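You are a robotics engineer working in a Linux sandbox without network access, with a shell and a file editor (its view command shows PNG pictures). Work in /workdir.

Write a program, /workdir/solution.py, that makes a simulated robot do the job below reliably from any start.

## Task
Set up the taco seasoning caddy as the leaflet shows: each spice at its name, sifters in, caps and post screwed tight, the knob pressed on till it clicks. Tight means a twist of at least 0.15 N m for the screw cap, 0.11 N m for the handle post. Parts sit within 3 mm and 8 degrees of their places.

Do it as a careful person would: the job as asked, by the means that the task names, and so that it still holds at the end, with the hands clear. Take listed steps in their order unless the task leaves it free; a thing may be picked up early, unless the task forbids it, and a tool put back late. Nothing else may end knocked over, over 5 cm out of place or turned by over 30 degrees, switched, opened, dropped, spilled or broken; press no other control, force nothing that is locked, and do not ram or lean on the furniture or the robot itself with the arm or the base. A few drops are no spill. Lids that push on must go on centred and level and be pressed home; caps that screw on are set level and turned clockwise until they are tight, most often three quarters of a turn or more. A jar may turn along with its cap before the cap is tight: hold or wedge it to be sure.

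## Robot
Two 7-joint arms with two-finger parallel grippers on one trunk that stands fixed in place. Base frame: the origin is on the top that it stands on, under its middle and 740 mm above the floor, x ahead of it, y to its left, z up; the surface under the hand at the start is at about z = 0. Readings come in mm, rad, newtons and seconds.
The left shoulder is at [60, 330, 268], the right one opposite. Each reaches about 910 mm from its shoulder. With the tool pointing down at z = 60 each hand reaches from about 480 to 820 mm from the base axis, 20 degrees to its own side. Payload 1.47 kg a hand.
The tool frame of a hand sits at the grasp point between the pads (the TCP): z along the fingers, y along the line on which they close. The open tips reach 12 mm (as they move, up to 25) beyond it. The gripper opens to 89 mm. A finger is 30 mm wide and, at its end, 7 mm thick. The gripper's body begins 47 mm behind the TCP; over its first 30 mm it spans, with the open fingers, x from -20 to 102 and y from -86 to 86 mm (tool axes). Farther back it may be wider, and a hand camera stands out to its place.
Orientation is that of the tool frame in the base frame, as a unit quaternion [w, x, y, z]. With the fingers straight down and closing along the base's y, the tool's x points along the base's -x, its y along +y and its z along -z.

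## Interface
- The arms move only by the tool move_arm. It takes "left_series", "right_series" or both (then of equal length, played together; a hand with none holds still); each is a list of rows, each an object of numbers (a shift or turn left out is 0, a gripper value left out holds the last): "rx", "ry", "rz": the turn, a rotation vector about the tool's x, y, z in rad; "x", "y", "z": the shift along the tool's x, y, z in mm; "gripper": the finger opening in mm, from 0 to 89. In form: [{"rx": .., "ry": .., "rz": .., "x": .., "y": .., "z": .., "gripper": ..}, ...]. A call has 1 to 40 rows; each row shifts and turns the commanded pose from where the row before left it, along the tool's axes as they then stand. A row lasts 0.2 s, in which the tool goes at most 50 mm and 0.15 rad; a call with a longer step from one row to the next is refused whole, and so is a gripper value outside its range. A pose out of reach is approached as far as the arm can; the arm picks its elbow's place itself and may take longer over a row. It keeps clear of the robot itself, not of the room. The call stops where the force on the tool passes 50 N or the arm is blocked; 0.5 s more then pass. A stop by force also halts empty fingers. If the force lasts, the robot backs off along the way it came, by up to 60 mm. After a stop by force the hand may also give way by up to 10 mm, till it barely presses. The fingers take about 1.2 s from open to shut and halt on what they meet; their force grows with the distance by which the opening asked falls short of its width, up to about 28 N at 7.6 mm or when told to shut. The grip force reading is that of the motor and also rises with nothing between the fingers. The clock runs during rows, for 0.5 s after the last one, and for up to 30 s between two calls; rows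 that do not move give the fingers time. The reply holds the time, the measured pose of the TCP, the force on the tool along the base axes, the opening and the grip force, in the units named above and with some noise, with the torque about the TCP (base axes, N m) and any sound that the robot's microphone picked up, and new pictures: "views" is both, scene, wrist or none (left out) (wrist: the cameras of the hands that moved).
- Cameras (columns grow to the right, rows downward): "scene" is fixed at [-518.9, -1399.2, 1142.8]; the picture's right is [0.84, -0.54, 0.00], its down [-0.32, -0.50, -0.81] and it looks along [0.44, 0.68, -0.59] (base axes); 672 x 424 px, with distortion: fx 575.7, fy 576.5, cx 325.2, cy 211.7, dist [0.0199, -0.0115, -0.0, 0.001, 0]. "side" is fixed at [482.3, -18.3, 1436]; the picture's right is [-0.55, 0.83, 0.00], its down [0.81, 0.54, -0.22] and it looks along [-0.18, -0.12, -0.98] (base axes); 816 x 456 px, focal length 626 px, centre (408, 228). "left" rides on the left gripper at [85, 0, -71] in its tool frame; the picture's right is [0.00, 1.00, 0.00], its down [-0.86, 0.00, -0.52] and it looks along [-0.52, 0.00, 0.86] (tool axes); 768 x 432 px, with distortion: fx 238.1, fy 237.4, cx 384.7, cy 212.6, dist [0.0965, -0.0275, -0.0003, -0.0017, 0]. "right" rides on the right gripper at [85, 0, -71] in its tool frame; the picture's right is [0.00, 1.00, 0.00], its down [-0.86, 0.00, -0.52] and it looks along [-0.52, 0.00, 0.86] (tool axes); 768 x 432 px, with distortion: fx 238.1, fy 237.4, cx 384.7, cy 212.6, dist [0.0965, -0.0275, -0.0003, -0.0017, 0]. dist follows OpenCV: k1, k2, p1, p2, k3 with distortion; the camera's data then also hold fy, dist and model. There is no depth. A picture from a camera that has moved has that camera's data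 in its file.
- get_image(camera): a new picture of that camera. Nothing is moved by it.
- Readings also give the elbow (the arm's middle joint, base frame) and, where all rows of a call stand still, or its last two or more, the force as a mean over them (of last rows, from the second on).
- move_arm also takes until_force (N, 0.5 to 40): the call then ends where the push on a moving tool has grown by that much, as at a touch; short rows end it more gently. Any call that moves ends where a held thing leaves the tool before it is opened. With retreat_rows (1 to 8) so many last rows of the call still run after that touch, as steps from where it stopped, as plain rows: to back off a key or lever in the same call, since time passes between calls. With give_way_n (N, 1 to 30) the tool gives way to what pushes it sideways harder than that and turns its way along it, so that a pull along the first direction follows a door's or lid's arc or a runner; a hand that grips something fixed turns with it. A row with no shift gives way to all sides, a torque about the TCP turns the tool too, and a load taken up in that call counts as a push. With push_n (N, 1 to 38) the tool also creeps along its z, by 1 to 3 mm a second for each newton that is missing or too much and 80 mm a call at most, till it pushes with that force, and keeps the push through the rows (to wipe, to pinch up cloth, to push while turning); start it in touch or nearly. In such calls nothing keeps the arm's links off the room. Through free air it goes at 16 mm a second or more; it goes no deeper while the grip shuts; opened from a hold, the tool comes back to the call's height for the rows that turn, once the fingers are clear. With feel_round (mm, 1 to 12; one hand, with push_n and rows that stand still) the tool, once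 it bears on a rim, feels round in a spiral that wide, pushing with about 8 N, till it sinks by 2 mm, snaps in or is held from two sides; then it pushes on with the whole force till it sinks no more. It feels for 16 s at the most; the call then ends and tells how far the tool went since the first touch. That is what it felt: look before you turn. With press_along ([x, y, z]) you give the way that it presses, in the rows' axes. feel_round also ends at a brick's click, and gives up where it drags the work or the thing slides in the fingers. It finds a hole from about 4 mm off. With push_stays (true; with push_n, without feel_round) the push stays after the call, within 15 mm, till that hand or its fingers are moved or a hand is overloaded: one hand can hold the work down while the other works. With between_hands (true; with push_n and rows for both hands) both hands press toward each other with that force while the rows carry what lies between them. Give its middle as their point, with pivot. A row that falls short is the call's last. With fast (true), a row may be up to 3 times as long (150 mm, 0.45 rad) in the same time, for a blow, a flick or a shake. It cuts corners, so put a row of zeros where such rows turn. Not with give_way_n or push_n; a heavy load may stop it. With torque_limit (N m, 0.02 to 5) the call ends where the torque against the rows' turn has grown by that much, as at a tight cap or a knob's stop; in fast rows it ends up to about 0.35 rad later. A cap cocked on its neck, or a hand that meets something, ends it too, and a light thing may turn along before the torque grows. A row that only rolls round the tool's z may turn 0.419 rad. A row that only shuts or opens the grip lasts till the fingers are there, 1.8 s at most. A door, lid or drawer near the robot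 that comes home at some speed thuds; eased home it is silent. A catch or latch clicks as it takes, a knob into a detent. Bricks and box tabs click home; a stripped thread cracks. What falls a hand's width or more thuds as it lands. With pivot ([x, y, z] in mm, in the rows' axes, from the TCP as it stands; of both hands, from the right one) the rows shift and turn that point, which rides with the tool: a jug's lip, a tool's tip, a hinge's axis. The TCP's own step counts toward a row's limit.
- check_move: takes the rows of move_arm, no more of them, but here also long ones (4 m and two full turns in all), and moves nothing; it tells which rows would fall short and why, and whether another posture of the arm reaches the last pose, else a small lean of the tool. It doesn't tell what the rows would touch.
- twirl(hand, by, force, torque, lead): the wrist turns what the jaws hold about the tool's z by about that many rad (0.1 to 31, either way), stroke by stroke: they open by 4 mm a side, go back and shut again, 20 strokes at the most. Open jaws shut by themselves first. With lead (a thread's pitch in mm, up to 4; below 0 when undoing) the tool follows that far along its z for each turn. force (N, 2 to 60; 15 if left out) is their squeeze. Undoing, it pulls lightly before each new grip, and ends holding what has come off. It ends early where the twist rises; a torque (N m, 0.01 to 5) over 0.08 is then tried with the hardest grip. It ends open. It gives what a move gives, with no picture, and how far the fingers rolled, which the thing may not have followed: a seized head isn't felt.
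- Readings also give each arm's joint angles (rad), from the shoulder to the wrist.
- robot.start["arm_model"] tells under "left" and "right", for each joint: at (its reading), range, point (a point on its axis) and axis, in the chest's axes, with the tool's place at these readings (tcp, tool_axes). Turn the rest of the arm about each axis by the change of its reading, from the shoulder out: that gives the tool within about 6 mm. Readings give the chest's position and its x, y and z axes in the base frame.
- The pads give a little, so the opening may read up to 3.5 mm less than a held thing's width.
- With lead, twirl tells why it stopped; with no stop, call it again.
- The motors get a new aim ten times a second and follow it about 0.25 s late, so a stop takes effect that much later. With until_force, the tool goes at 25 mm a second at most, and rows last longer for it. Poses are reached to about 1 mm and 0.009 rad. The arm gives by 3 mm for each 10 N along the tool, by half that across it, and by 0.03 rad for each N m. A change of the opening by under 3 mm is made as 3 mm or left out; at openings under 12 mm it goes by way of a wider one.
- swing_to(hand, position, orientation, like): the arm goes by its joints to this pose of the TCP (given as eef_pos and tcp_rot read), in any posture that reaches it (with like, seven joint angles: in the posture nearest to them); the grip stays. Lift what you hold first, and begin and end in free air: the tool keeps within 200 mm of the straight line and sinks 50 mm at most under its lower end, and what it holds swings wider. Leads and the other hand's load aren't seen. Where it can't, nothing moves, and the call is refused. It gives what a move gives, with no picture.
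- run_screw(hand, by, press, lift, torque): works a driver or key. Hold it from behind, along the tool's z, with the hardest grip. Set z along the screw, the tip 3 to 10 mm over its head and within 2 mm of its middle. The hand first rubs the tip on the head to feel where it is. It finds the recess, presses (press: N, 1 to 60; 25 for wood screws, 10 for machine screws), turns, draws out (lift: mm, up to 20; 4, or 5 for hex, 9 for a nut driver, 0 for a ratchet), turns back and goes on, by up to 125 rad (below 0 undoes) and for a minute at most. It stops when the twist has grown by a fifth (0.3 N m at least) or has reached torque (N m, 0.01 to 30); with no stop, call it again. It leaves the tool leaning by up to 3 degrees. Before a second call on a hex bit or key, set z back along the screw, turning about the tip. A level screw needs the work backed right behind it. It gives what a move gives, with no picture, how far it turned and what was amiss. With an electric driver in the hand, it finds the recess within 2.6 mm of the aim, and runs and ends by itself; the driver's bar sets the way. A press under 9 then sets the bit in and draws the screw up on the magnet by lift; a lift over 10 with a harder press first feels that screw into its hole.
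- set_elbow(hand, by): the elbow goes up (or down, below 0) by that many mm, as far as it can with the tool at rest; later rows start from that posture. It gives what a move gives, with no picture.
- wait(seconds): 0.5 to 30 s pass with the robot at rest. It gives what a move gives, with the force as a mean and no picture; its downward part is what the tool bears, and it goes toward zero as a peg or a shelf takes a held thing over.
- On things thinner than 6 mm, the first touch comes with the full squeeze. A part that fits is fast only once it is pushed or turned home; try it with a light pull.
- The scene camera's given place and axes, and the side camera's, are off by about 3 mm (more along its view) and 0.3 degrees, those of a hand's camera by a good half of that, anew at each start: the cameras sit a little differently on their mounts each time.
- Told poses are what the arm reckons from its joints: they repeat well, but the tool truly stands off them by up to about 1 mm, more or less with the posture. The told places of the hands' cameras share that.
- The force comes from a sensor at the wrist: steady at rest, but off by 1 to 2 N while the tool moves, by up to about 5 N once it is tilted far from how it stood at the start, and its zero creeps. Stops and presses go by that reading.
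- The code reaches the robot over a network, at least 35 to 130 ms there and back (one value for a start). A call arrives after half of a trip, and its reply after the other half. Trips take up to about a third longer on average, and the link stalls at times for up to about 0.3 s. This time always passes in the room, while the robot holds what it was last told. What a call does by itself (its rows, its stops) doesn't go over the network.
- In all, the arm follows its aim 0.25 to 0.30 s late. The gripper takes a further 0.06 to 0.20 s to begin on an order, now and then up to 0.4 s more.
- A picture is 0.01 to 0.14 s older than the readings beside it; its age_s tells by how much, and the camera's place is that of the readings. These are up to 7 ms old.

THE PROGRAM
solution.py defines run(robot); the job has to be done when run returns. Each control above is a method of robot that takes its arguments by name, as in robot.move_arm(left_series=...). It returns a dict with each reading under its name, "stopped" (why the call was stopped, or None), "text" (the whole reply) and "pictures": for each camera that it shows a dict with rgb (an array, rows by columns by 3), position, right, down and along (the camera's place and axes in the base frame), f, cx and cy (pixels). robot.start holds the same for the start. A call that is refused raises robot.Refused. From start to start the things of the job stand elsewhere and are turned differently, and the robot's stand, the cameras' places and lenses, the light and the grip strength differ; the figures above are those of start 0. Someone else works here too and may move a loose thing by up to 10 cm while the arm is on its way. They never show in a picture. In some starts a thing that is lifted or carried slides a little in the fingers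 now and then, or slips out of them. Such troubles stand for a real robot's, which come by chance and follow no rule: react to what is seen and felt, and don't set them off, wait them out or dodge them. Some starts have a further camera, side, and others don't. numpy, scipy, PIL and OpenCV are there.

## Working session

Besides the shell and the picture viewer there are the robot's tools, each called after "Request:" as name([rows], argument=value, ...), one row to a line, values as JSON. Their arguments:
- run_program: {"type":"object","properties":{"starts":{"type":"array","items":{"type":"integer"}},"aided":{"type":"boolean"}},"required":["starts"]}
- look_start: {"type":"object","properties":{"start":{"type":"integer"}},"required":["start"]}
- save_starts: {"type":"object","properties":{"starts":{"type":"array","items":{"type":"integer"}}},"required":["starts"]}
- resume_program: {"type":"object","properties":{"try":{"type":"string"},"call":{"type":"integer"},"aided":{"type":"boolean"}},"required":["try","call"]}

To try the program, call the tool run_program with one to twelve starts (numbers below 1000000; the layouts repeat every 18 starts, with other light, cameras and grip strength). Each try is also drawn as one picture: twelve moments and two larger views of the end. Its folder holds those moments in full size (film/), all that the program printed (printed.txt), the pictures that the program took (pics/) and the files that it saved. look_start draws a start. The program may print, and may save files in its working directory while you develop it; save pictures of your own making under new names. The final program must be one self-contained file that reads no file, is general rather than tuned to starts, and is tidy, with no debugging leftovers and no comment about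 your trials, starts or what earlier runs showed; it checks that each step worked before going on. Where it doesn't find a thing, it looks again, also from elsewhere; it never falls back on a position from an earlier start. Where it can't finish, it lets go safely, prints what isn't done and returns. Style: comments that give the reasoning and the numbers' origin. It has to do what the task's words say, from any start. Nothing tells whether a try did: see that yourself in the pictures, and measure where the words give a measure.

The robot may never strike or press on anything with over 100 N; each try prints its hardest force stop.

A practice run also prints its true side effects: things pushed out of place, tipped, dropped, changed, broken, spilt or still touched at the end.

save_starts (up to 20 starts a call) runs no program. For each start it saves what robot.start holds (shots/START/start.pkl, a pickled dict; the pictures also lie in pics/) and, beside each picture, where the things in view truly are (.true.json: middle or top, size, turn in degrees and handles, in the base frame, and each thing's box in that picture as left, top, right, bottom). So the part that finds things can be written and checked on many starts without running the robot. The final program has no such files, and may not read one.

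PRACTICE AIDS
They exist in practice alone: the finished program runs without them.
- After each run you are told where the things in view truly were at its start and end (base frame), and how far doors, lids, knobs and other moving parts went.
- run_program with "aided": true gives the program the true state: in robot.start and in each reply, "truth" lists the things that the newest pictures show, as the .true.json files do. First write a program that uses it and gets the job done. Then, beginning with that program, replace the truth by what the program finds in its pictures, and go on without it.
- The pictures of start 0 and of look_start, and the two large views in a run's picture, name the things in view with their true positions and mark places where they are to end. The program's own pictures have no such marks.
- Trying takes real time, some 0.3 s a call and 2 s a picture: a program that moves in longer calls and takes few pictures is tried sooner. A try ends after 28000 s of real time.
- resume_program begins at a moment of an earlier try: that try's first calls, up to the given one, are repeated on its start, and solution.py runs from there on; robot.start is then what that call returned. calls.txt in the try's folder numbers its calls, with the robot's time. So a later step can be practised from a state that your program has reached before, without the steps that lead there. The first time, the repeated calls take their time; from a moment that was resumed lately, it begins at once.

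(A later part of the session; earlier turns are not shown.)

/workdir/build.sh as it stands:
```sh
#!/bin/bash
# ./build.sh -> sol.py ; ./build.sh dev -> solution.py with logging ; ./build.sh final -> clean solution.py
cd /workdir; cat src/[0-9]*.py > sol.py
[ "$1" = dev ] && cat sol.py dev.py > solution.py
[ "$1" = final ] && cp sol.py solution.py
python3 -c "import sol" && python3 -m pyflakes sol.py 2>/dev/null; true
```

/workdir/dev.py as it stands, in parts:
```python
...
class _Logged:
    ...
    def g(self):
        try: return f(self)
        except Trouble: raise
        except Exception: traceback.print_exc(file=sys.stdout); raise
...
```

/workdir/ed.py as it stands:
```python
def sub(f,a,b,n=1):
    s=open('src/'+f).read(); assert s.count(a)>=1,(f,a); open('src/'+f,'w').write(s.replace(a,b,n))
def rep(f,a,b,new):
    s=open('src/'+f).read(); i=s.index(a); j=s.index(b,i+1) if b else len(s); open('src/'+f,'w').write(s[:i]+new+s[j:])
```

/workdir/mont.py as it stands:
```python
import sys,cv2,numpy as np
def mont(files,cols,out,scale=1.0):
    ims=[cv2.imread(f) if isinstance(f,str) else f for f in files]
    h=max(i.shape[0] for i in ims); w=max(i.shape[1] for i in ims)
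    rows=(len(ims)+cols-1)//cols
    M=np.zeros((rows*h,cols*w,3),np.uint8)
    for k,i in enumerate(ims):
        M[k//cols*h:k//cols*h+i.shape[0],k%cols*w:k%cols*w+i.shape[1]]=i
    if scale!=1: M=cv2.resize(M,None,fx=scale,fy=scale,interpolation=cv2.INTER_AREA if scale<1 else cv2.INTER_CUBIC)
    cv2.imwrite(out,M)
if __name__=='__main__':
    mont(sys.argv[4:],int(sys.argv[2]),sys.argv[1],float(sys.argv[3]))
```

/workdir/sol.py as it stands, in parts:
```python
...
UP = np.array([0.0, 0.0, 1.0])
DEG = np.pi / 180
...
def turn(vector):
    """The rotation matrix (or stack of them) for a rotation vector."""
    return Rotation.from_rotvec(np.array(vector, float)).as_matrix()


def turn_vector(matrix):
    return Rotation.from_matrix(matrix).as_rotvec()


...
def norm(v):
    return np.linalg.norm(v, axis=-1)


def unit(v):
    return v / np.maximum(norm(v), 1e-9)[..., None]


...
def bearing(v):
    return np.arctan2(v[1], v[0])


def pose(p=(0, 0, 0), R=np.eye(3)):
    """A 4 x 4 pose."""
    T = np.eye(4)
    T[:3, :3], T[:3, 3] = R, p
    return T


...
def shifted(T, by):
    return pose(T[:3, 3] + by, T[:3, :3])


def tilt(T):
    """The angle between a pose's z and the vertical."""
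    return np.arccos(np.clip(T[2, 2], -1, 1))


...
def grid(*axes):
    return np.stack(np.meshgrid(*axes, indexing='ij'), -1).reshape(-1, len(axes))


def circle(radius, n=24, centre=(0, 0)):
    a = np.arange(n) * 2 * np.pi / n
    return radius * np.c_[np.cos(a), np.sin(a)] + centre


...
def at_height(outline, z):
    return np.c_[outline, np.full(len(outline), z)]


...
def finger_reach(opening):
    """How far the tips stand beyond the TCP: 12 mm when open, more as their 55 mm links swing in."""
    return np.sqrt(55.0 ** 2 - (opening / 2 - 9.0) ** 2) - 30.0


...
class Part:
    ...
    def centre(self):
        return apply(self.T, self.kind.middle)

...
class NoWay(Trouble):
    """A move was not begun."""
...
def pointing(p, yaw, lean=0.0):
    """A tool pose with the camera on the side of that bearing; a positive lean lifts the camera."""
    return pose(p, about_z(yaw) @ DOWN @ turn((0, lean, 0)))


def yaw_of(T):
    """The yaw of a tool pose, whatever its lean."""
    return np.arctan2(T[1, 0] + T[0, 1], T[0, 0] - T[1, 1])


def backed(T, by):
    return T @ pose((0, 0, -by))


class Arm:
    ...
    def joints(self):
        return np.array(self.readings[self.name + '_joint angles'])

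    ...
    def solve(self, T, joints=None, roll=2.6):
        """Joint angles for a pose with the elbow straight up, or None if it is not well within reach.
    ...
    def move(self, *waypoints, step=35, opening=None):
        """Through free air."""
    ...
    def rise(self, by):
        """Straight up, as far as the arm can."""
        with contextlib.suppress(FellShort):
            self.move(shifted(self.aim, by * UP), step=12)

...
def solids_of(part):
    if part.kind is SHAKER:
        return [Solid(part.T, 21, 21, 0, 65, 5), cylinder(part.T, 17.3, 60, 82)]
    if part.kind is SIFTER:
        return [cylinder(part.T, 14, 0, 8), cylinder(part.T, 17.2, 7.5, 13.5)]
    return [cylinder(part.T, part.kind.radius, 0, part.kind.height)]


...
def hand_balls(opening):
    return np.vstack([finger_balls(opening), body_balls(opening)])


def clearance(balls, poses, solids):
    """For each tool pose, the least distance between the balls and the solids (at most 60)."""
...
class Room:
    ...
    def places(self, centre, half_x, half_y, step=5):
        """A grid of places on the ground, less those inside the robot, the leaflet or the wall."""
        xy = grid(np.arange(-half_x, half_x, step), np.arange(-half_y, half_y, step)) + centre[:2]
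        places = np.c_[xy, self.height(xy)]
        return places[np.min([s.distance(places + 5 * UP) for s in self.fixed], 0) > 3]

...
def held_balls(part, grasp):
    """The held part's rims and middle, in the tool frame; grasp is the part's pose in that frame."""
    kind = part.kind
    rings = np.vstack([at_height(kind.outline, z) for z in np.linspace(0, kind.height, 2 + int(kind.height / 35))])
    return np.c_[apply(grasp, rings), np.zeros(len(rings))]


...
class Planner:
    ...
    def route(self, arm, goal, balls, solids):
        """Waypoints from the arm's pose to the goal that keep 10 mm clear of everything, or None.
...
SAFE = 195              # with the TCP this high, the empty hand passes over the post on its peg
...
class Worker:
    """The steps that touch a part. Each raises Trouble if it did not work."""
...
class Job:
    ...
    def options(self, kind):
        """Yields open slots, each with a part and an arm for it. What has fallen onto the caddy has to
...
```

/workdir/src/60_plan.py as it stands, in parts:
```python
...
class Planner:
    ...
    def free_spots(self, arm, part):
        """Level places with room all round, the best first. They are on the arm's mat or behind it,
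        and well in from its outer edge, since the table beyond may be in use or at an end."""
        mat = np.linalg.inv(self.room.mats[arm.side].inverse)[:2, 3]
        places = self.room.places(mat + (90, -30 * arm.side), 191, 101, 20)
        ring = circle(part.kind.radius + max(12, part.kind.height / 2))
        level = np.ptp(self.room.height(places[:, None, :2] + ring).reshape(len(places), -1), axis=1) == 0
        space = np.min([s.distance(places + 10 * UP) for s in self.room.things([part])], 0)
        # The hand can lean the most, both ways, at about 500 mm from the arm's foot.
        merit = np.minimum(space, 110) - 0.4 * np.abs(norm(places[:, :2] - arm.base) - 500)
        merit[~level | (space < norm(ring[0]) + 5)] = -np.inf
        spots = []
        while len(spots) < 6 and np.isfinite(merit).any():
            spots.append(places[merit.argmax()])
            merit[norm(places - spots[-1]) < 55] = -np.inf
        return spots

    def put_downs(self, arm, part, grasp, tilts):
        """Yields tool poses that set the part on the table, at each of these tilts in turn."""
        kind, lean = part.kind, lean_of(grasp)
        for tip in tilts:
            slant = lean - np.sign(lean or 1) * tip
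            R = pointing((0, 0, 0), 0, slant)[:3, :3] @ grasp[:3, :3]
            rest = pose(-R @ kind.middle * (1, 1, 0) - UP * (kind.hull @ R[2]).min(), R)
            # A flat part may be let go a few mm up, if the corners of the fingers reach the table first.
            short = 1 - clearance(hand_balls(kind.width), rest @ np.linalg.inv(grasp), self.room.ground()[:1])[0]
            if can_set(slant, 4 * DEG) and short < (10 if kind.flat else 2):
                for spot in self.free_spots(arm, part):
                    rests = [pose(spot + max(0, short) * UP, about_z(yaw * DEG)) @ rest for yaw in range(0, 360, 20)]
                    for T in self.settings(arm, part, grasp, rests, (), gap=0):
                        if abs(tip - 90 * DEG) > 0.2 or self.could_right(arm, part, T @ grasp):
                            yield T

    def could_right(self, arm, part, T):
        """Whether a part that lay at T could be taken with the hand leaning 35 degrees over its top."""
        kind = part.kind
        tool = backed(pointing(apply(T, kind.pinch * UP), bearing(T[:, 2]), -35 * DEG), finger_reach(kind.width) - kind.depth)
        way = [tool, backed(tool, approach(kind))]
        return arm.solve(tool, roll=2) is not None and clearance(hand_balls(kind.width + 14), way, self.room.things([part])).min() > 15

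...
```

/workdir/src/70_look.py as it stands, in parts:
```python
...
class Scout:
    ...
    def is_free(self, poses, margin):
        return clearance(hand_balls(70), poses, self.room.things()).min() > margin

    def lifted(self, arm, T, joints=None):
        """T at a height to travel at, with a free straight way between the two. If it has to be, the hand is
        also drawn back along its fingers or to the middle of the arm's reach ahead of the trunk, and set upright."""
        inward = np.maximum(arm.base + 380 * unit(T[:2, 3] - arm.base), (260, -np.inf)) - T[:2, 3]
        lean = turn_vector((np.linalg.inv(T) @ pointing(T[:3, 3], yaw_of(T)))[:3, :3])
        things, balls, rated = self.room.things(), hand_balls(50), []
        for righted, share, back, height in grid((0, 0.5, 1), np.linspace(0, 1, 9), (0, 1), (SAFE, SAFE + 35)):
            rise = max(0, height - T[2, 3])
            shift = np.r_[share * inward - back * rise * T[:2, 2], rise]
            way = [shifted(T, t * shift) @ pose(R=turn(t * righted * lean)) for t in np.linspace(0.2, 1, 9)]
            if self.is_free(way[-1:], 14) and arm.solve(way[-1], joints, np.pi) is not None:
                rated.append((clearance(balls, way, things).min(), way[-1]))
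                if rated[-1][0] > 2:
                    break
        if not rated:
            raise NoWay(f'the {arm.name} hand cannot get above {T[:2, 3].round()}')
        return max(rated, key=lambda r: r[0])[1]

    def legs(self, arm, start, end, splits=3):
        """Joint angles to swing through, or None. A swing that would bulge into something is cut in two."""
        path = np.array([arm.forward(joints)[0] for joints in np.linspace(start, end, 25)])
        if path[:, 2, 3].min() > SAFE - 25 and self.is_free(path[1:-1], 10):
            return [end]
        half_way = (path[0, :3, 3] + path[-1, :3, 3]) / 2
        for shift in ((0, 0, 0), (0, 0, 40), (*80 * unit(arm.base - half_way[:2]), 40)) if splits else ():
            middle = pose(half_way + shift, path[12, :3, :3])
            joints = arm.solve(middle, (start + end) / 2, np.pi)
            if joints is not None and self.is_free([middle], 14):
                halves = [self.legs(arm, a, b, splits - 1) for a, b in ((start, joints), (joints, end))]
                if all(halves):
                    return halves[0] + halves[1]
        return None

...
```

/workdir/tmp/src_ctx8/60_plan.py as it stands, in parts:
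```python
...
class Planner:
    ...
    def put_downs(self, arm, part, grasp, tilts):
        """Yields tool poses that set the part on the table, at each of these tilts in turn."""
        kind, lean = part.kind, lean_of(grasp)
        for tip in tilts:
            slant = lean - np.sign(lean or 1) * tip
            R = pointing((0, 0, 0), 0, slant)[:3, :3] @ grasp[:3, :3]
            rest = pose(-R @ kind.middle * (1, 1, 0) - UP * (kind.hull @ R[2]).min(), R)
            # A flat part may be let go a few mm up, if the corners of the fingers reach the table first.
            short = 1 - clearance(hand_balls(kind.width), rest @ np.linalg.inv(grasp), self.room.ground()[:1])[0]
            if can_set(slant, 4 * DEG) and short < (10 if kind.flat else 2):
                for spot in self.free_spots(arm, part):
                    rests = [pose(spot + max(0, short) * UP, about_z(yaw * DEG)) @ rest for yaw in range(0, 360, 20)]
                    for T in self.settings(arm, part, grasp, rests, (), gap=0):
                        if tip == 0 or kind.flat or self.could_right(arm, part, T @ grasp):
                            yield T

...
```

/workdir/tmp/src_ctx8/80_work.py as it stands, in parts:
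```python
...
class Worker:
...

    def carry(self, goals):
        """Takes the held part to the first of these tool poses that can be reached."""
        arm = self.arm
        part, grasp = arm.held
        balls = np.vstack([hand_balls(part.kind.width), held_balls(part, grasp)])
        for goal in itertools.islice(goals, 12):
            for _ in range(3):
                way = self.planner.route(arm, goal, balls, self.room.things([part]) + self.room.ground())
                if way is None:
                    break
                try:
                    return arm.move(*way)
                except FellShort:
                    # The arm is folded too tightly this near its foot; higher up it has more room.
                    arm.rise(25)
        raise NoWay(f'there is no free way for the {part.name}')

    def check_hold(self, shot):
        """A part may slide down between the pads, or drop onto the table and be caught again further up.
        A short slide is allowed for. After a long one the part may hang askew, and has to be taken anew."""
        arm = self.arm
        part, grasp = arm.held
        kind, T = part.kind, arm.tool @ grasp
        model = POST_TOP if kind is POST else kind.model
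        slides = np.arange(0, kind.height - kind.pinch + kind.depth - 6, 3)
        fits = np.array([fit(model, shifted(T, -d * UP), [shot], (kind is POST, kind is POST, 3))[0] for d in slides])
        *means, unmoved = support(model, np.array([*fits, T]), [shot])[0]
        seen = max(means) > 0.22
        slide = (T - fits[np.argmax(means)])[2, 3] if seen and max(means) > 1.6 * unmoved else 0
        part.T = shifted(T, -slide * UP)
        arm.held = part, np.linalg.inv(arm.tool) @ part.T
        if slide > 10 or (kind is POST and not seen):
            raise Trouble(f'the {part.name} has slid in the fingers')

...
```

```bash
cd /workdir; grep -n "KD" tl.py | head -3; (I=8,14,19,23,35,36 timeout 300 python3 t44.py 1 40 SH,PO '(0,170)' 2>&1 | cut -c1-220 | tail -8) ; grep -n "^KD" *.py
```

```text
34:KD=dict(jar=SHAKER,sifter=SIFTER,cap=CAP,post=POST,knob=KNOB)
Traceback (most recent call last):
  File "/workdir/t44.py", line 3, in <module>
    rng=np.random.default_rng(int(sys.argv[1])); N=int(sys.argv[2]); kinds=[KD[k] for k in sys.argv[3].split(',')]; X=eval(sys.argv[4])
                                                                            ~~^^^
KeyError: 'SH'
tl.py:34:KD=dict(jar=SHAKER,sifter=SIFTER,cap=CAP,post=POST,knob=KNOB)
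```

```bash
cd /workdir; (I=8,14,19,23,35,36 timeout 400 python3 t44.py 1 40 jar,post '(0,170)' 2>&1 | cut -c1-220 | tail -8) & (I=3,4,6,9,10,11,14,15,16 timeout 400 python3 t44.py 2 19 sifter,cap,knob '(0,170)' | cut -c1-220); wait
```

```text
BAD 3 8 sifter flip [103.  29.] axis 7 30s right | L145 sl35 j0.6 >[ 609. -436.] t180 j0.8 | L-180 sl0 j-0.6 >[ 609. -436.] t180 j-0.5 | L-180 sl0 j0.3 >[ 609. -436.] t180 j0.2 | L-180 sl0 j-0.
OK  4 7 cap flip [141. 182.] axis 21 24s left | L160 sl20 j-0.2 >[518. 384.] t180 j-1.5 | L-130 sl50 j-2.5 >[338. 244.] t85 j0.2 | L55 sl30 j-1.3 >[518. 384.] t20 j2.2 | L0 sl0 j1.5 | {'clear
BAD 6 0 sifter flip [ 106. -243.] axis 161 28s right | L145 sl35 j-0.0 >[ 607. -535.] t180 j0.7 | L-180 sl0 j-1.3 >[ 607. -535.] t180 j-1.4 | L-180 sl0 j-0.8 >[ 607. -535.] t180 j-0.7 | L-180 sl0 j
BAD 9 8 sifter flip [ 111. -500.] axis 55 27s right | L160 sl20 j-0.2 >[ 609. -436.] t180 j0.6 | L-180 sl0 j0.5 >[ 609. -436.] t180 j0.5 | L-180 sl0 j-0.3 >[ 609. -436.] t180 j-0.2 | L-180 sl0 j-1
OK  10 0 cap flip [ 122. -150.] axis 27 28s right | L165 sl15 j0.5 >[ 527. -515.] t180 j-0.5 | L-130 sl50 j-2.5 >[ 527. -515.] t85 j0.5 | L45 sl40 j-0.9 | {'clear': 1.0}
   HIT -1.3 [ 518. -486.   55.] ['chain', 'lay_down', 'let_go', 'move']
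OK  11 0 knob flip [  59. -423.] axis -95 16s right | L140 sl40 j-0.0 >[ 527. -535.] t90 j2.5 | L-35 sl55 j-2.6 | {'clear': -1.3}
OK  14 3 knob flip [125.  87.] axis 108 23s right | L140 sl40 j0.4 >[ 529. -296.] t90 j2.5 | L50 sl40 j0.6 >[ 569. -336.] t0 j-2.4 | L0 sl0 j-0.5 | {'clear': 1.0}
OK  15 0 sifter lying [  75. -140.] axis -37 6s shove 45 sl25 | right | L-55 sl35 j-2.4 >[ 607. -535.] t20 j1.0 | L0 sl0 j0.9 | {'clear': 1.0, 'lost': 1.0}
OK  16 7 cap flip [ 138. -181.] axis 137 22s right | L160 sl20 j0.4 >[ 558. -286.] t180 j1.0 | L-120 sl60 j-2.5 >[ 358. -146.] t85 j-0.2 | L45 sl40 j0.7 | {'clear': 1.6}
OK  8 7 shaker lying [124.  81.] axis 162 5s left | L95 sl5 j-2.3 >[518. 384.] t90 j1.8 | L50 sl40 j0.7 >[518. 384.] t0 j-2.4 | L0 sl0 j-1.2 | {'clear': 5.3}
OK  14 5 shaker lying [90. 85.] axis 12 2s left | L55 sl35 j0.6 >[568. 235.] t0 j-2.4 | L0 sl0 j1.6 | {'clear': 5.9}
```

```bash
cd /workdir; cat > e1.py <<'EOF'
from ed import *
sub('60_plan.py', "if abs(tip - 90 * DEG) > 0.2 or self.could_right(arm, part, T @ grasp):", "if tip == 0 or kind.flat or self.could_right(arm, part, T @ grasp):")
sub('60_plan.py', """        merit[~level | (space < norm(ring[0]) + 5)] = -np.inf
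""", """        # What could not be righted where it lay may be elsewhere.
        merit -= 60 * (norm(places[:, :2] - part.centre[:2]) < 55)
        merit[~level | (space < norm(ring[0]) + 5)] = -np.inf
""")
EOF
python3 e1.py; ./build.sh; (I=19 timeout 200 python3 -X faulthandler -c "
import faulthandler,sys; faulthandler.dump_traceback_later(60,exit=True); sys.argv=['t44.py','1','40','jar,post','(0,170)']; exec(open('t44.py').read())" 2>&1 | cut -c1-220 | tail -18) & (I=3,4,6,9,10,11,14,15,16 timeout 400 python3 t44.py 2 19 sifter,cap,knob '(0,170)' | cut -c1-220); wait
```

```text
Timeout (0:01:00)!
Thread 0x00007faae4cc5780 (most recent call first):
  File "/workdir/sol.py", line 58 in apply
  File "/workdir/sol.py", line 816 in distance
  File "/workdir/sol.py", line 864 in clearance
  File "/workdir/sol.py", line 1004 in raise_clear
  File "/workdir/sol.py", line 1216 in route
  File "/workdir/sol.py", line 1567 in carry
  File "/workdir/sol.py", line 1606 in lay_down
  File "/workdir/fake.py", line 39 in chain
  File "<string>", line 34 in <module>
  File "<string>", line 2 in <module>
OK  3 8 sifter flip [103.  29.] axis 7 5s right | L145 sl35 j0.6 >[ 609. -436.] t85 j-2.4 | L-80 sl5 j1.7 >[ 549. -416.] t40 j0.8 | L0 sl0 j1.1 | {'clear': 1.0}
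OK  4 7 cap flip [141. 182.] axis 21 6s left | L145 sl35 j0.5 >[558. 324.] t85 j-2.6 | L-85 sl0 j1.7 >[518. 384.] t40 j0.7 | L0 sl0 j1.5 | {'clear': 1.0}
OK  6 0 sifter flip [ 106. -243.] axis 161 5s right | L145 sl35 j-0.0 >[ 607. -535.] t85 j-2.3 | L-80 sl5 j1.5 >[ 547. -535.] t40 j0.7 | L0 sl0 j0.1 | {'clear': 1.0}
OK  9 8 sifter flip [ 111. -500.] axis 55 3s right | L145 sl35 j-0.0 >[ 609. -436.] t85 j-2.4 | L-80 sl5 j1.7 >[ 549. -416.] t40 j0.8 | L0 sl0 j1.1 | {'clear': 1.0}
OK  10 0 cap flip [ 122. -150.] axis 27 6s right | L140 sl40 j0.1 >[ 527. -515.] t85 j-2.5 | L-65 sl20 j2.1 >[ 587. -535.] t20 j0.8 | L0 sl0 j0.9 | {'clear': 1.0}
OK  11 0 knob flip [  59. -423.] axis -95 6s right | L140 sl40 j-0.0 >[ 527. -535.] t85 j-2.5 | L80 sl5 j-1.3 >[ 587. -535.] t20 j-2.4 | L0 sl0 j-1.2 | {'clear': 1.0}
OK  14 3 knob flip [125.  87.] axis 108 6s right | L140 sl40 j0.5 >[ 569. -336.] t85 j-2.5 | L80 sl5 j-1.3 >[ 629. -336.] t20 j-2.4 | L0 sl0 j-1.6 | {'clear': 1.0}
OK  15 0 sifter lying [  75. -140.] axis -37 7s shove 45 sl25 | right | L-55 sl35 j-2.4 >[ 607. -535.] t20 j1.0 | L0 sl0 j0.9 | {'clear': 1.0, 'lost': 1.0}
OK  16 7 cap flip [ 138. -181.] axis 137 5s right | L145 sl35 j0.2 >[ 558. -286.] t85 j-2.5 | L-85 sl0 j1.5 >[ 498. -286.] t40 j0.6 | L0 sl0 j0.4 | {'clear': 1.0}
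```

```bash
cd /workdir; cat > e1.py <<'EOF'
from ed import *
rep('80_work.py', '    def carry(self, goals):', '    def check_hold', '''    def bring(self, goal):
        """Takes the held part to this tool pose. Tells whether there was a free way."""
        arm = self.arm
        part, grasp = arm.held
        balls = np.vstack([hand_balls(part.kind.width), held_balls(part, grasp)])
        for _ in range(3):
            way = self.planner.route(arm, goal, balls, self.room.things([part]) + self.room.ground())
            if way is None:
                break
            try:
                arm.move(*way)
                return True
            except FellShort:
                # The arm is folded too tightly this near its foot; higher up it has more room.
                arm.rise(25)
        return False

    def carry(self, goals):
        """Takes the held part to the first of these tool poses that can be reached."""
        aim = self.arm.aim
        if aim[0, 3] < 150:     # beside the trunk there is no room to turn the hand
            self.bring(pose((240, aim[1, 3], SAFE), aim[:3, :3]))
        if not any(self.bring(goal) for goal in itertools.islice(goals, 12)):
            raise NoWay(f'there is no free way for the {self.arm.held[0].name}')

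''')
EOF
cat ed.py; python3 e1.py; ./build.sh; sed -n '/def carry/,/def check_hold/p' src/80_work.py | tail -4; (I=14,19,23,35,36,10,11,12,15 timeout 300 python3 t44.py 1 40 jar,post '(0,170)' 2>&1 | cut -c1-220 | tail -12) &
cat > t45.py <<'EOF'
import sys; sys.argv=['t44.py','1','40','jar,post','(0,170)']
src=open('t44.py').read().split("    out=[]; t=time.time()")[0]
src+='''
    print('case',it,kind.name,xy.round(),'axis',round(bearing(part.T[:,2])/DEG),'mats',[np.linalg.inv(m.inverse)[:2,3].round() for m in room.mats.values()])
    for _,_,arm in job.options(kind):
        hull, fingers = part.hull, hand_balls(0)
        things, ground, body = room.things([part]), room.ground(), held_balls(part, part.T)
        def ease(xy):
            out = norm(xy - arm.base)
            return -0.05 * abs(out - 450) - max(0, 260 - out, out - 680) - max(0, 200 - xy[0])
        for way in at_height(circle(1, 24), 0):
            slides = [pose(way * d + 3 * UP) for d in (0, 15, 30, 45, 60)]
            space = np.minimum(clearance(body, slides, things + ground[-1:]), 45)
            gain = space[-1] - space[0] + ease((part.centre + 60 * way)[:2]) - ease(part.centre[:2])
            if gain<=0: continue
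            why=[]
            if not space.min() > min(space[0], 2) - 2: why.append('things')
            if not clearance(body, slides, ground).min() > -1: why.append('ground')
            if not why:
                choices = grid(hull[:, 2].min() + np.array([4, 10, 18]), (0, 25, -25, 45, -45), (0, 180, 90, 270), (21, 36, 51)); n=np.zeros(4,int)
                for height, lean, yaw, gap in choices[choices[:, 0] < hull[:, 2].max() - 3]:
                    behind = part.centre + way * (((hull - part.centre) @ way).min() - gap)
                    T = backed(pointing((*behind[:2], height), bearing(way) + yaw * DEG, lean * DEG), finger_reach(0))
                    coming = [backed(T, d) for d in (0, 15, 40, 80)]
                    going = [shifted(T, way * d) for d in np.linspace(0, gap + 45, 4)]
                    a=clearance(fingers, coming, solids_of(part)).min() > 1; b=a and clearance(fingers, coming + going, things + ground).min() > 1.5
                    n+=[1,a,b,b and all(arm.solve(P) is not None for P in (T, coming[-1], going[-1]))]
                why=n
            print('   ',arm.name,round(bearing(way)/DEG),round(gain),why,end=';')
        print()
'''
exec(src)
EOF
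I=1,3,5,7,9,21,22 python3 t45.py | cut -c1-600; wait
```

```text
def sub(f,a,b,n=1):
    s=open('src/'+f).read(); assert s.count(a)>=1,(f,a); open('src/'+f,'w').write(s.replace(a,b,n))
def rep(f,a,b,new):
    s=open('src/'+f).read(); i=s.index(a); j=s.index(b,i+1) if b else len(s); open('src/'+f,'w').write(s[:i]+new+s[j:])
        if not any(self.bring(goal) for goal in itertools.islice(goals, 12)):
            raise NoWay(f'there is no free way for the {self.arm.held[0].name}')

    def check_hold(self, shot):
case 1 post [167. 306.] axis -98 mats [array([349., 166.]), array([ 349., -366.])]
    left 0 106 ['ground'];    left 15 102 ['ground'];    left 30 95 [180 172   3   0];    left 45 86 [180 171   9   0];    left 60 72 [180 170   9   0];    left 75 42 [180 163   9   0];    left -90 36 [180 163  12   0];    left -75 66 [180 171   9   0];    left -60 90 [180 171   3   0];    left -45 100 [180 173   0   0];    left -30 105 ['ground'];    left -15 107 ['ground'];
case 3 post [ 136. -180.] axis 29 mats [array([352., 162.]), array([ 350., -365.])]
    left 0 5 ['things', 'ground'];    left 15 0 ['things', 'ground'];    left -45 23 [180 178  32   0];    left -30 18 [180 175  43   0];    left -15 12 ['things', 'ground'];
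    right 0 42 ['things', 'ground'];    right 15 47 ['things', 'ground'];    right 30 50 ['things', 'ground'];    right 45 52 ['things', 'ground'];    right 60 53 ['things'];    right 75 52 [180 171   5   0];    right 90 48 [180 175  12   0];    right 105 41 [180 179   3   0];    right 120 16 [180 174  19   0];    right -45 17 [180 178  32   0];    right -30 28 [180 175  43   0];    right -15 36 ['things', 'ground'];
case 5 post [ 131. -167.] axis -60 mats [array([349., 166.]), array([ 349., -366.])]
    left 0 57 [180 175  45   0];    left 15 49 [180 179  13   0];    left 30 42 [180 174   4   0];    left 45 35 [180 179   3   0];    left 60 29 [180 175   8   0];    left 75 11 [180 171   6   0];    left -75 13 [180 166   2   0];    left -60 27 [180 163   4   0];    left -45 40 [180 166   5   0];    left -30 50 ['ground'];    left -15 57 [180 171  33   0];
    right 0 90 [180 175  45   0];    right 15 93 [180 179  13   0];    right 30 95 [180 174   4   0];    right 45 93 [180 179   3   0];    right 60 90 [180 175   8   0];    right 75 71 [180 171   6   0];    right 90 38 [180 171   4   0];    right 105 5 [180 166   7   0];    right -60 1 [180 163   4   0];    right -45 29 [180 166   5   0];    right -30 55 ['ground'];    right -15 77 [180 171  33   0];
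case 7 post [  44. -154.] axis 93 mats [array([356., 273.]), array([ 350., -265.])]
    right 0 84 [180 176  53   0];    right 15 87 [180 177  48   0];    right 30 80 [180 175  48   0];    right 45 67 [180 172  15   0];    right 60 48 ['things'];    right 75 29 ['things'];    right 90 12 ['things'];    right -30 17 [180 173  11   0];    right -15 55 [180 178  48   0];
case 9 post [  85. -252.] axis 176 mats [array([349., 166.]), array([ 349., -366.])]
    right 0 98 [180 163   0   0];    right 15 121 [180 167   0   0];    right 30 137 [180 171   0   0];    right 45 140 [180 172   0   0];    right 60 131 [180 175   0   0];    right 75 117 [180 177   0   0];    right 90 100 [180 176   0   0];    right 105 80 [180 178   0   0];    right 120 59 [180 173   0   0];    right 135 38 [180 171   1   0];    right 150 4 [180 171   0   0];    right -45 11 ['things'];    right -30 45 ['things'];    right -15 70 ['things'];
case 21 post [ 81. 141.] axis 77 mats [array([356., 273.]), array([ 350., -265.])]
    left 0 100 [180 177  48   0];    left 15 82 [180 175  11   0];    left 30 59 [180 171   4   0];    left 45 28 [180 171   0   0];    left -90 23 ['things'];    left -75 52 ['things'];    left -60 78 [180 171   7   0];    left -45 98 [180 175  15   0];    left -30 111 [180 178  48   0];    left -15 112 [180 176  48   0];
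    right 0 83 [180 177  48   0];    right 15 80 [180 175  11   0];    right 30 73 [180 171   4   0];    right 45 58 [180 171   0   0];    right 60 29 [180 167   0   0];    right 75 1 [180 163   0   0];    right -60 19 [180 171   7   0];    right -45 46 [180 175  15   0];    right -30 70 [180 178  48   0];    right -15 82 [180 176  48   0];
case 22 shaker [ 142. -268.] axis -61 mats [array([352., 162.]), array([ 350., -365.])]
    right 0 112 ['ground'];    right 15 112 ['ground'];    right 30 114 ['ground'];    right 45 118 [180 151   0   0];    right 60 118 [180 154   0   0];    right 75 99 [180 157   0   0];    right 90 75 [180 154   3   0];    right 105 40 [180 151   9   0];    right -60 41 [180 136   5   0];    right -45 83 ['ground'];    right -30 107 ['ground'];    right -15 112 ['ground'];
OK  10 5 shaker lying [131.  31.] axis 54 2s left | L55 sl35 j0.8 >[568. 235.] t0 j-2.4 | L0 sl0 j1.6 | {'clear': 5.9}
OK  11 3 post lying [ 61. 204.] axis 138 7s left | L-130 sl40 j0.2 >[395. 242.] t90 j-0.2 | L-90 sl0 j-0.5 >[575. 322.] t90 j-0.7 | L45 sl45 j0.8 >[635. 322.] t0 j-2.1 | L0 sl0 j1.1 | {'clear': 
OK  12 8 shaker lying [ 49. 171.] axis 160 4s left | L-125 sl35 j0.4 >[411. 111.] t90 j0.5 | L50 sl40 j-0.8 >[571. 231.] t0 j-2.4 | L0 sl0 j-1.2 | {'clear': 4.2}
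OK  14 5 shaker lying [90. 85.] axis 12 2s left | L55 sl35 j0.6 >[568. 235.] t0 j-2.4 | L0 sl0 j1.6 | {'clear': 5.9}
OK  15 7 post lying [27. 94.] axis 7 4s left | L55 sl35 j0.7 >[518. 384.] t0 j-2.4 | L0 sl0 j-0.9 | {'clear': 4.5}
```

```bash
cd /workdir; cat > t46.py <<'EOF'
import sys,time; sys.argv=['t44.py','1','40','jar,post','(0,170)']
import fake, sol
from fake import *
_b=Worker.bring
def b(s,g):
    t=time.time(); a=s.arm.aim; r=_b(s,g); print('  bring',a[:3,3].round(),'yaw',round(yaw_of(a)/DEG),'sl',round(180-tilt(a)/DEG),'->',g[:3,3].round(),round(yaw_of(g)/DEG),r,round(time.time()-t,1), s.arm.solve(g,roll=3) is not None,s.arm.joints.round(1),flush=True); return r
Worker.bring=b
exec(open('t44.py').read())
EOF
I=19 timeout 60 python3 t46.py | head -8;  I=23 timeout 40 python3 t46.py | head -8
```

```text
   HIT -11.9 [179. -22. 182.] ['chain', 'pick', 'close_in', 'move']
   HIT -40.2 [155. -43. 170.] ['chain', 'pick', 'close_in', 'move']
   HIT -59.4 [131. -64. 157.] ['chain', 'pick', 'close_in', 'move']
   HIT -56.6 [107. -84. 144.] ['chain', 'pick', 'close_in', 'move']
   HIT -42.2 [  82. -105.  131.] ['chain', 'pick', 'close_in', 'move']
   HIT -22.7 [  58. -125.  119.] ['chain', 'pick', 'close_in', 'move']
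   HIT -4.4 [  34. -146.  106.] ['chain', 'pick', 'close_in', 'move']
  bring [  72. -158.   83.] yaw 162 sl 30 -> [ 240. -158.  195.] 162 False 2.4 True [ 2.  -0.6  0.   3.  -0.4  1.1 -0.6]
  bring [185.  11.  78.] yaw 161 sl 5 -> [567. 367.  53.] -80 True 1.1 True [-0.1  0.4  0.   2.1  0.1  0.7 -1.6]
  bring [569. 361.  81.] yaw 100 sl 45 -> [616. 338. 128.] -40 True 0.1 True [-0.1  0.2  0.   2.2  1.4  0.6 -2. ]
  bring [635. 322. 153.] yaw 60 sl 0 -> [346.   0. 158.] 81 True 0.6 True [ 0.9 -0.   0.   2.3 -0.   0.9  2.3]
OK  23 3 post lying [142.  25.] axis -19 4s left | L-85 sl5 j-2.4 >[575. 322.] t90 j-1.6 | L45 sl45 j0.8 >[635. 322.] t0 j-2.0 | L0 sl0 j1.1 | {'clear': 0.9}Traceback (most recent call last):
  File "/workdir/t46.py", line 8, in <module>
    exec(open('t44.py').read())
    ~~~~^^^^^^^^^^^^^^^^^^^^^^^
  File "<string>", line 34, in <module>
  File "/workdir/fake.py", line 39, in chain
    w.lay_down(); out[-1]+=f" >{part.centre[:2].round()} t{tilt(part.T)/DEG:.0f} j{arm.joints[6]:.1f}"
    ~~~~~~~~~~^^
  File "/workdir/sol.py", line 1614, in lay_down
    self.carry(shifted(T, 20 * UP) for T in self.planner.put_downs(arm, part, grasp, tips(part.kind)))
    ~~~~~~~~~~^^^^^^^^^^^^^^^^^^^^^^^^^^^^^^^^^^^^^^^^^^^^^^^^^^^^^^^^^^^^^^^^^^^^^^^^^^^^^^^^^^^^^^^^
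  File "/workdir/sol.py", line 1582, in carry
    if not any(self.bring(goal) for goal in itertools.islice(goals, 12)):
           ~~~^^^^^^^^^^^^^^^^^^^^^^^^^^^^^^^^^^^^^^^^^^^^^^^^^^^^^^^^^^
  File "/workdir/sol.py", line 1582, in <genexpr>
    if not any(self.bring(goal) for goal in itertools.islice(goals, 12)):
               ~~~~~~~~~~^^^^^^
  File "/workdir/t46.py", line 6, in b
    t=time.time(); a=s.arm.aim; r=_b(s,g); print('  bring',a[:3,3].round(),'yaw',round(yaw_of(a)/DEG),'sl',round(180-tilt(a)/DEG),'->',g[:3,3].round(),round(yaw_of(g)/DEG),r,round(time.time()-t,1), s.arm.solve(g,roll=3) is not None,s.arm.joints.round(1),flush=True); return r
                                           ~~~~~^^^^^^^^^^^^^^^^^^^^^^^^^^^^^^^^^^^^^^^^^^^^^^^^^^^^^^^^^^^^^^^^^^^^^^^^^^^^^^^^^^^^^^^^^^^^^^^^^^^^^^^^^^^^^^^^^^^^^^^^^^^^^^^^^^^^^^^^^^^^^^^^^^^^^^^^^^^^^^^^^^^^^^^^^^^^^^^^^^^^^^^^^^^^^^^^^^^^^^^^^^^^^^^^^^^^^^^^^
BrokenPipeError: [Errno 32] Broken pipe
Exception ignored on flushing sys.stdout:
BrokenPipeError: [Errno 32] Broken pipe
```

```bash
cd /workdir; cat > e1.py <<'EOF'
from ed import *
rep('70_look.py', '    def lifted(self', '    def legs(', '''    def lifted(self, arm, T, joints=None):
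        """T at a height to travel at, with a free straight way between the two. If it has to be, the hand is
        also drawn back along its fingers or to the middle of the arm's reach, and set upright."""
        middle = arm.base + 380 * unit(T[:2, 3] - arm.base) if T[0, 3] > 200 else (340, T[1, 3])
        lean = turn_vector((np.linalg.inv(T) @ pointing(T[:3, 3], yaw_of(T)))[:3, :3])
        things, balls, rated = self.room.things(), hand_balls(50), []
        # A hand that stands in among loose things may have to brush them, but never the robot or the furniture.
        least = min(0, clearance(balls, T, self.room.fixed)[0] - 1)
        for righted, share, back, height in grid((0, 0.5, 1), np.linspace(0, 1, 9), (0, 1), (SAFE, SAFE + 35)):
            rise = max(0, height - T[2, 3])
            shift = np.r_[share * (middle - T[:2, 3]) - back * rise * T[:2, 2], rise]
            way = [shifted(T, t * shift) @ pose(R=turn(t * righted * lean)) for t in np.linspace(0.2, 1, 9)]
            if self.is_free(way[-1:], 14) and arm.solve(way[-1], joints, np.pi) is not None \\
                    and clearance(balls, way, self.room.fixed).min() > least:
                rated.append((clearance(balls, way, things).min(), way[-1]))
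                if rated[-1][0] > 2:
                    break
        if not rated:
            raise NoWay(f'the {arm.name} hand cannot get above {T[:2, 3].round()}')
        return max(rated, key=lambda r: r[0])[1]

''')
EOF
python3 e1.py; ./build.sh; (I=8,14,19,23,25,27,28,35,36,37,38 timeout 280 python3 t44.py 1 40 jar,post '(0,170)' 2>&1 | cut -c1-220 | tail -22) & (timeout 280 python3 t44.py 5 40 jar,post,sifter,cap,knob '(170,560)' 2>&1 | cut -c1-170 ); wait
```

```text
OK  8 7 shaker lying [124.  81.] axis 162 5s left | L95 sl5 j-2.3 >[518. 384.] t90 j1.8 | L50 sl40 j0.7 >[498. 324.] t0 j-2.5 | L0 sl0 j1.4 | {'clear': 5.3}
OK  14 5 shaker lying [90. 85.] axis 12 2s left | L55 sl35 j0.6 >[568. 235.] t0 j-2.4 | L0 sl0 j1.6 | {'clear': 5.9}
BAD 19 0 post lying [  43. -149.] axis -18 1s right | the hand cannot get over the post
OK  23 3 post lying [142.  25.] axis -19 5s left | L-85 sl5 j-2.4 >[575. 322.] t90 j-1.6 | L45 sl45 j0.8 >[635. 322.] t0 j-2.0 | L0 sl0 j1.1 | {'clear': 0.9}
OK  25 8 post lying [  16. -168.] axis -2 3s right | L45 sl45 j0.4 >[ 609. -436.] t0 j-2.0 | L0 sl0 j1.1 | {'clear': 0.9}
OK  27 8 post lying [ 146. -161.] axis 60 4s left | L60 sl30 j1.3 >[571. 231.] t0 j2.4 | L0 sl0 j-0.6 | {'clear': 6.6}
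OK  28 8 shaker lying [ 28. 153.] axis 142 5s shove 15 sl25 | left | L-115 sl25 j0.4 >[411. 111.] t90 j0.5 | L50 sl40 j-0.8 >[571. 231.] t0 j-2.4 | L0 sl0 j-1.2 | {'clear': 5.3}
BAD 35 5 post lying [ 40. 157.] axis 175 0s left | the hand cannot get over the post
OK  36 8 shaker lying [168. -54.] axis 179 4s left | L-90 sl0 j1.3 >[571. 231.] t90 j-0.9 | L50 sl40 j0.9 >[551. 171.] t0 j-2.4 | L0 sl0 j-1.4 | {'clear': 5.3}
OK  37 7 post lying [ 63. 206.] axis -33 3s left | L60 sl30 j0.3 >[518. 384.] t0 j-2.5 | L0 sl0 j-0.9 | {'clear': 4.9}
OK  38 8 shaker lying [ 129. -200.] axis 72 2s right | L50 sl40 j-0.0 >[ 609. -436.] t0 j-2.3 | L0 sl0 j0.3 | {'clear': 5.3}
OK  0 5 shaker lying [550. 265.] axis -55 1s left | L60 sl30 j-0.5 >[588. 215.] t0 j-2.5 | L0 sl0 j0.0 | {'clear': 2.0}
OK  1 8 post lying [297. 208.] axis 114 4s left | L-95 sl5 j-0.6 >[571. 231.] t90 j-0.8 | L45 sl45 j0.8 >[391. 131.] t0 j1.8 | L0 sl0 j-0.2 | {'clear': 0.9}
OK  2 0 sifter flip [ 176. -588.] axis 31 4s right | L145 sl35 j0.1 >[ 607. -535.] t85 j-2.3 | L-80 sl5 j1.5 >[ 547. -535.] t40 j0.7 | L0 sl0 j0.1 | {'clear': 1.0}
OK  3 7 cap flip [386. -51.] axis -14 4s right | L145 sl35 j0.8 >[ 558. -286.] t85 j-2.5 | L-85 sl0 j1.5 >[ 498. -286.] t40 j0.6 | L0 sl0 j0.4 | {'clear': 1.0}
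OK  4 5 knob flip [ 505. -422.] axis 50 5s right | L145 sl35 j1.0 >[ 568. -437.] t85 j-2.5 | L80 sl5 j-1.1 >[ 608. -397.] t20 j-2.4 | L-5 sl5 j1.3 | {'clear': 1.0}
OK  5 3 shaker lying [366. 235.] axis -108 2s left | L60 sl30 j-0.7 >[575. 322.] t0 j-2.5 | L0 sl0 j1.4 | {'clear': 10.6}
OK  6 8 post lying [356. 225.] axis 7 2s left | L50 sl40 j0.2 >[571. 231.] t0 j2.2 | L0 sl0 j-1.1 | {'clear': 8.8}
OK  7 5 sifter lying [177. -56.] axis -49 4s right | L-80 sl10 j-1.5 >[ 588. -417.] t40 j0.8 | L0 sl0 j1.4 | {'clear': 5.2}
OK  8 3 cap flip [ 553. -361.] axis 87 3s right | L140 sl40 j0.8 >[ 589. -316.] t85 j-2.5 | L-80 sl5 j1.6 >[ 529. -316.] t40 j0.7 | L0 sl0 j-0.8 | {'clear': 1.0}
OK  9 3 knob lying [342. 184.] axis 56 1s left | L-30 sl61 j-2.5 | {'clear': 1.8}
OK  10 5 shaker lying [391. 207.] axis 94 4s left | L-110 sl20 j-0.7 >[408. 115.] t90 j-1.6 | L50 sl40 j0.4 >[568. 235.] t0 j-2.4 | L0 sl0 j-1.2 | {'clear': 3.7}
OK  11 8 post lying [560. 302.] axis -115 2s left | L50 sl40 j-0.9 >[571. 231.] t0 j-2.2 | L0 sl0 j-0.6 | {'clear': 5.2}
OK  12 3 sifter flip [ 194. -387.] axis -65 3s right | L145 sl35 j0.4 >[ 589. -336.] t85 j-2.5 | L80 sl5 j-1.6 >[ 549. -296.] t20 j-2.5 | L0 sl0 j0.6 | {'clear': 1.0, 'lo
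OK  13 3 cap lying [ 361. -212.] axis 94 2s right | L80 sl10 j-1.0 >[ 569. -336.] t20 j-2.5 | L0 sl0 j-1.6 | {'clear': 1.0}
OK  14 5 knob lying [ 373. -229.] axis -94 2s right | L-40 sl52 j-2.4 | {'clear': 1.8}
OK  15 5 shaker lying [479. 306.] axis -30 2s left | L60 sl30 j-0.3 >[568. 235.] t0 j-2.5 | L0 sl0 j1.6 | {'clear': 4.0}
OK  16 8 post lying [536. 236.] axis -59 3s left | L90 sl0 j-0.8 >[591. 211.] t90 j1.9 | L45 sl45 j0.9 >[391. 131.] t0 j1.8 | L0 sl0 j-0.2 | {'clear': 0.9}
OK  17 7 sifter lying [ 395. -312.] axis 107 1s right | L-40 sl52 j2.3 | {'clear': 7.4}
OK  18 5 cap lying [ 392. -523.] axis -97 2s right | L45 sl45 j0.5 | {'clear': 6.6}
OK  19 0 knob up [194. -29.] axis 0 2s left | L0 sl0 j1.5 | {'clear': 7.3}
OK  20 0 shaker lying [380.  81.] axis 42 3s left | L-100 sl10 j-1.4 >[408.  14.] t90 j-1.8 | L45 sl45 j0.5 >[568. 134.] t0 j-2.2 | L0 sl0 j-1.0 | {'clear': 2.2}
OK  21 0 post lying [174. -92.] axis 164 4s left | L-95 sl5 j1.0 >[568. 134.] t90 j0.7 | L50 sl40 j-1.0 >[388.  34.] t0 j-2.3 | L0 sl0 j-0.1 | {'clear': 1.2}
OK  22 7 sifter up [ 198. -367.] axis 0 2s right | L-25 sl25 j0.0 | {'clear': 2.7}
OK  23 5 cap flip [ 529. -411.] axis 92 3s right | L140 sl40 j0.7 >[ 588. -417.] t85 j-2.4 | L-85 sl0 j1.6 >[ 528. -397.] t40 j0.6 | L0 sl0 j1.2 | {'clear': 1.0}
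OK  24 3 knob flip [452. -88.] axis -158 4s right | L-130 sl50 j-2.5 >[ 569. -336.] t85 j0.8 | L70 sl15 j-0.5 >[ 529. -296.] t20 j-2.5 | L0 sl0 j-0.2 | {'clear': 0.9}
OK  25 8 shaker lying [185.  -9.] axis -124 2s left | L60 sl30 j-0.5 >[571. 231.] t0 j-2.5 | L0 sl0 j-1.2 | {'clear': -0.6}
OK  26 7 post lying [507. 382.] axis 53 3s left | L90 sl0 j0.8 >[538. 324.] t90 j1.7 | L45 sl45 j0.7 >[518. 384.] t0 j2.1 | L0 sl0 j-0.9 | {'clear': 0.9}
OK  27 5 sifter flip [300.  31.] axis 87 4s shove 180 sl25 | right | L145 sl35 j-0.1 >[ 588. -417.] t85 j-2.5 | L-85 sl0 j1.6 >[ 548. -377.] t40 j0.7 | L0 sl0 j1.2 | {'cl
OK  28 3 cap up [192. 147.] axis 0 1s right | L0 sl0 j0.3 | {'clear': 8.1}
OK  29 5 knob lying [ 552. -343.] axis -138 2s right | L-35 sl60 j-2.0 | {'clear': 1.4}
OK  30 5 shaker lying [181. -84.] axis -149 3s left | L90 sl0 j-1.3 >[568. 235.] t90 j1.6 | L-30 sl60 j-2.5 | {'clear': 4.0}
OK  31 0 post lying [182. -75.] axis 133 4s left | L-90 sl0 j0.5 >[568. 134.] t90 j-0.7 | L45 sl45 j0.9 >[388.  34.] t0 j-2.0 | L0 sl0 j-0.1 | {'clear': 0.9}
OK  32 7 sifter flip [ 484. -361.] axis -77 3s right | L145 sl35 j0.4 >[ 558. -286.] t85 j-2.5 | L-85 sl0 j1.5 >[ 498. -286.] t40 j0.6 | L0 sl0 j0.6 | {'clear': 1.0}
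OK  33 3 cap lying [ 372. -323.] axis -136 2s right | L45 sl45 j0.6 | {'clear': 4.8}
OK  34 5 knob up [ 221. -518.] axis 0 2s right | L0 sl0 j-0.6 | {'clear': 5.0}
OK  35 3 shaker lying [477. 430.] axis 88 2s left | L50 sl40 j0.6 >[575. 322.] t0 j-2.4 | L0 sl0 j0.2 | {'clear': 5.3}
OK  36 8 post lying [ 405. -295.] axis 19 3s right | L90 sl0 j-0.2 >[ 609. -436.] t90 j1.2 | L45 sl45 j0.7 >[ 389. -356.] t0 j-2.1 | L0 sl0 j0.7 | {'clear': 0.9}
BAD 37 0 sifter flip [ 351. -175.] axis -77 0s stuck
OK  38 0 cap flip [ 545. -582.] axis -110 3s right | L140 sl40 j0.8 >[ 527. -515.] t85 j-2.5 | L-65 sl20 j2.1 >[ 587. -535.] t20 j0.8 | L0 sl0 j0.9 | {'clear': 1.0}
OK  39 5 knob flip [ 527. -411.] axis 171 4s right | L140 sl40 j0.8 >[ 588. -437.] t85 j-2.4 | L80 sl5 j-1.8 >[ 548. -377.] t20 j-2.5 | L0 sl0 j1.2 | {'clear': 1.0}
```

```bash
cd /workdir; cat t39.py; cat t22.py; ls runs; du -sh runs; df -h . | tail -1
```

```text
# list of take_stock shot groups in the logged runs
from tj import *
def groups(run):
    fs=sorted(glob.glob(run+'/s[0-9]*.pkl')); ns=[int(f[-8:-4]) for f in fs]; out=[]; last=None
    for l in open(run+'/log.txt'):
        m=re.match(r'\[(\d+) \d+s\] (TROUBLE|take_stock|choose NONE|DROPPED)',l)
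        if not m: continue
        n=int(m.group(1))
        if m.group(2)=='take_stock':
            if last is not None and n>last: out.append((run,last,n,[f for f,k in zip(fs,ns) if last<k<=n]))
        last=n
    return out
def allgroups(): return [g for r in sorted(glob.glob('runs/018*')+glob.glob('runs/019_start[12]?')+glob.glob('runs/020*')) for g in groups(r)]
def truths(fs):
    tr={}
    for f in fs:
        for t in pickle.load(open(f,'rb'))['truth'] or []: tr[t['name']+str(np.round(np.array(t['centre'])/4))]=t
    return list(tr.values())
if __name__=='__main__':
    for run,a,b,fs in allgroups():
        odd=[(t['name'][:8],np.round(t['centre']).astype(int).tolist(),t['tilt']) for t in truths(fs) if abs(t['tilt'])>25 and 'leaf' not in t['name']]
        print(run[5:],a,b,len(fs),str(odd).replace(' ','')[:150])
from tj import *
def marks(run):
    m={}
    for l in open(run+'/log.txt'):
        x=re.match(r'\[(\d+) \d+s\] (SCAN|VIEWS|ENDVIEWS) (\w+)',l)
        if x: m[x.group(3),x.group(2)]=int(x.group(1))
    return m
def data(r,h,which='all'):
    run=f'runs/019_start{r}'; m=marks(run); a,b,c=m[h,'SCAN'],m[h,'VIEWS'],m[h,'ENDVIEWS']
    job,p=job_at(run,c); cam=Camera(); cam.mount=p['mount']; cam.wood=p['wood']
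    shots=[shot(f,cam) for f in sorted(glob.glob(run+'/s[0-9]*.pkl')) if a<int(f[-8:-4])<=(b if which=='scan' else c)]
    truth={t['name']+str(np.round(t['centre'])):t for s in shots for t in s.truth}
    return job,shots,truth
def report(job,truth,kinds):
    out=[]; used=set()
    for n,t in truth.items():
        k=[k for k in kinds if {'shaker':'shaker','sifter':'sifter','cap':'cap','post':'post','knob':'knob'}[k.name] in n]
        if not k or 'caddy' in n: continue
        k=k[0]; c=[p for p in job.room.parts if p.kind is k]
        p=min(c,key=lambda p:norm(p.centre-t['centre'])) if c else None
        d=norm(p.centre-t['centre']) if p else 999
        tl=tilt(p.T)/DEG if p else 0
        ok=d<6 and abs(tl-abs(t['tilt']))<15 and (k is not SHAKER or p.name.lower() in n)
        if d<15: used.add(p)
        out.append(f"{n[:4]}/{t['tilt']}:"+(f"ok(r{p.rating:.0f}q{p.quality*100:.0f})" if ok else f"BAD[{np.round(t['centre']).astype(int).tolist()} d{d:.0f}"+(f" {p.name[:4]} tilt{tl:.0f} r{p.rating:.0f}q{p.quality*100:.0f}]" if d<15 else ']')))
    out+=[f"EXTRA[{p.name[:4]}{p.centre.round().astype(int).tolist()}/{tilt(p.T)/DEG:.0f} r{p.rating:.0f}q{p.quality*100:.0f}]" for p in job.room.parts if p.kind in kinds and p not in used]
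    return ' '.join(out)
if __name__=='__main__':
  for r in sys.argv[2:]:
    for h,kinds,side in (('left',(SHAKER,POST),1),('right',(SIFTER,CAP,KNOB),-1))[int(os.environ.get('A',0)):]:
        job,shots,truth=data(r,h,sys.argv[1]); t=time.time()
        job.scout.take_stock(shots,kinds,[side]); print(r,h,len(shots),f'{time.time()-t:.0f}s',report(job,truth,kinds),flush=True)
002_start6
003_start6
004_start6
005_start6
006_start6
007_start6
008_start6
009_start6
010_start0
010_start1
010_start3
010_start7
011_start24
011_start42
011_start6
011_start60
012_start24
012_start6
012_start60
013_start102
013_start103
013_start104
013_start105
013_start106
013_start107
013_start116
013_start117
013_start118
013_start119
013_start120
013_start132
014_start1
014_start4
014_start6
015_start0
015_start10
015_start11
015_start2
015_start5
015_start7
015_start8
015_start9
016_start0
016_start3
016_start5
016_start7
016_start8
017_start6
018_start0
018_start1009
018_start1010
018_start1012
018_start1015
018_start3
018_start8
019_start18
019_start20
019_start2003
019_start2004
019_start2008
019_start2013
019_start27
020_start27
020_start3001
020_start3003
020_start3005
020_start3008
020_start3010
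020_start3013
6.8G	runs
/dev/vda        252G  8.3G   73G  11% /
```

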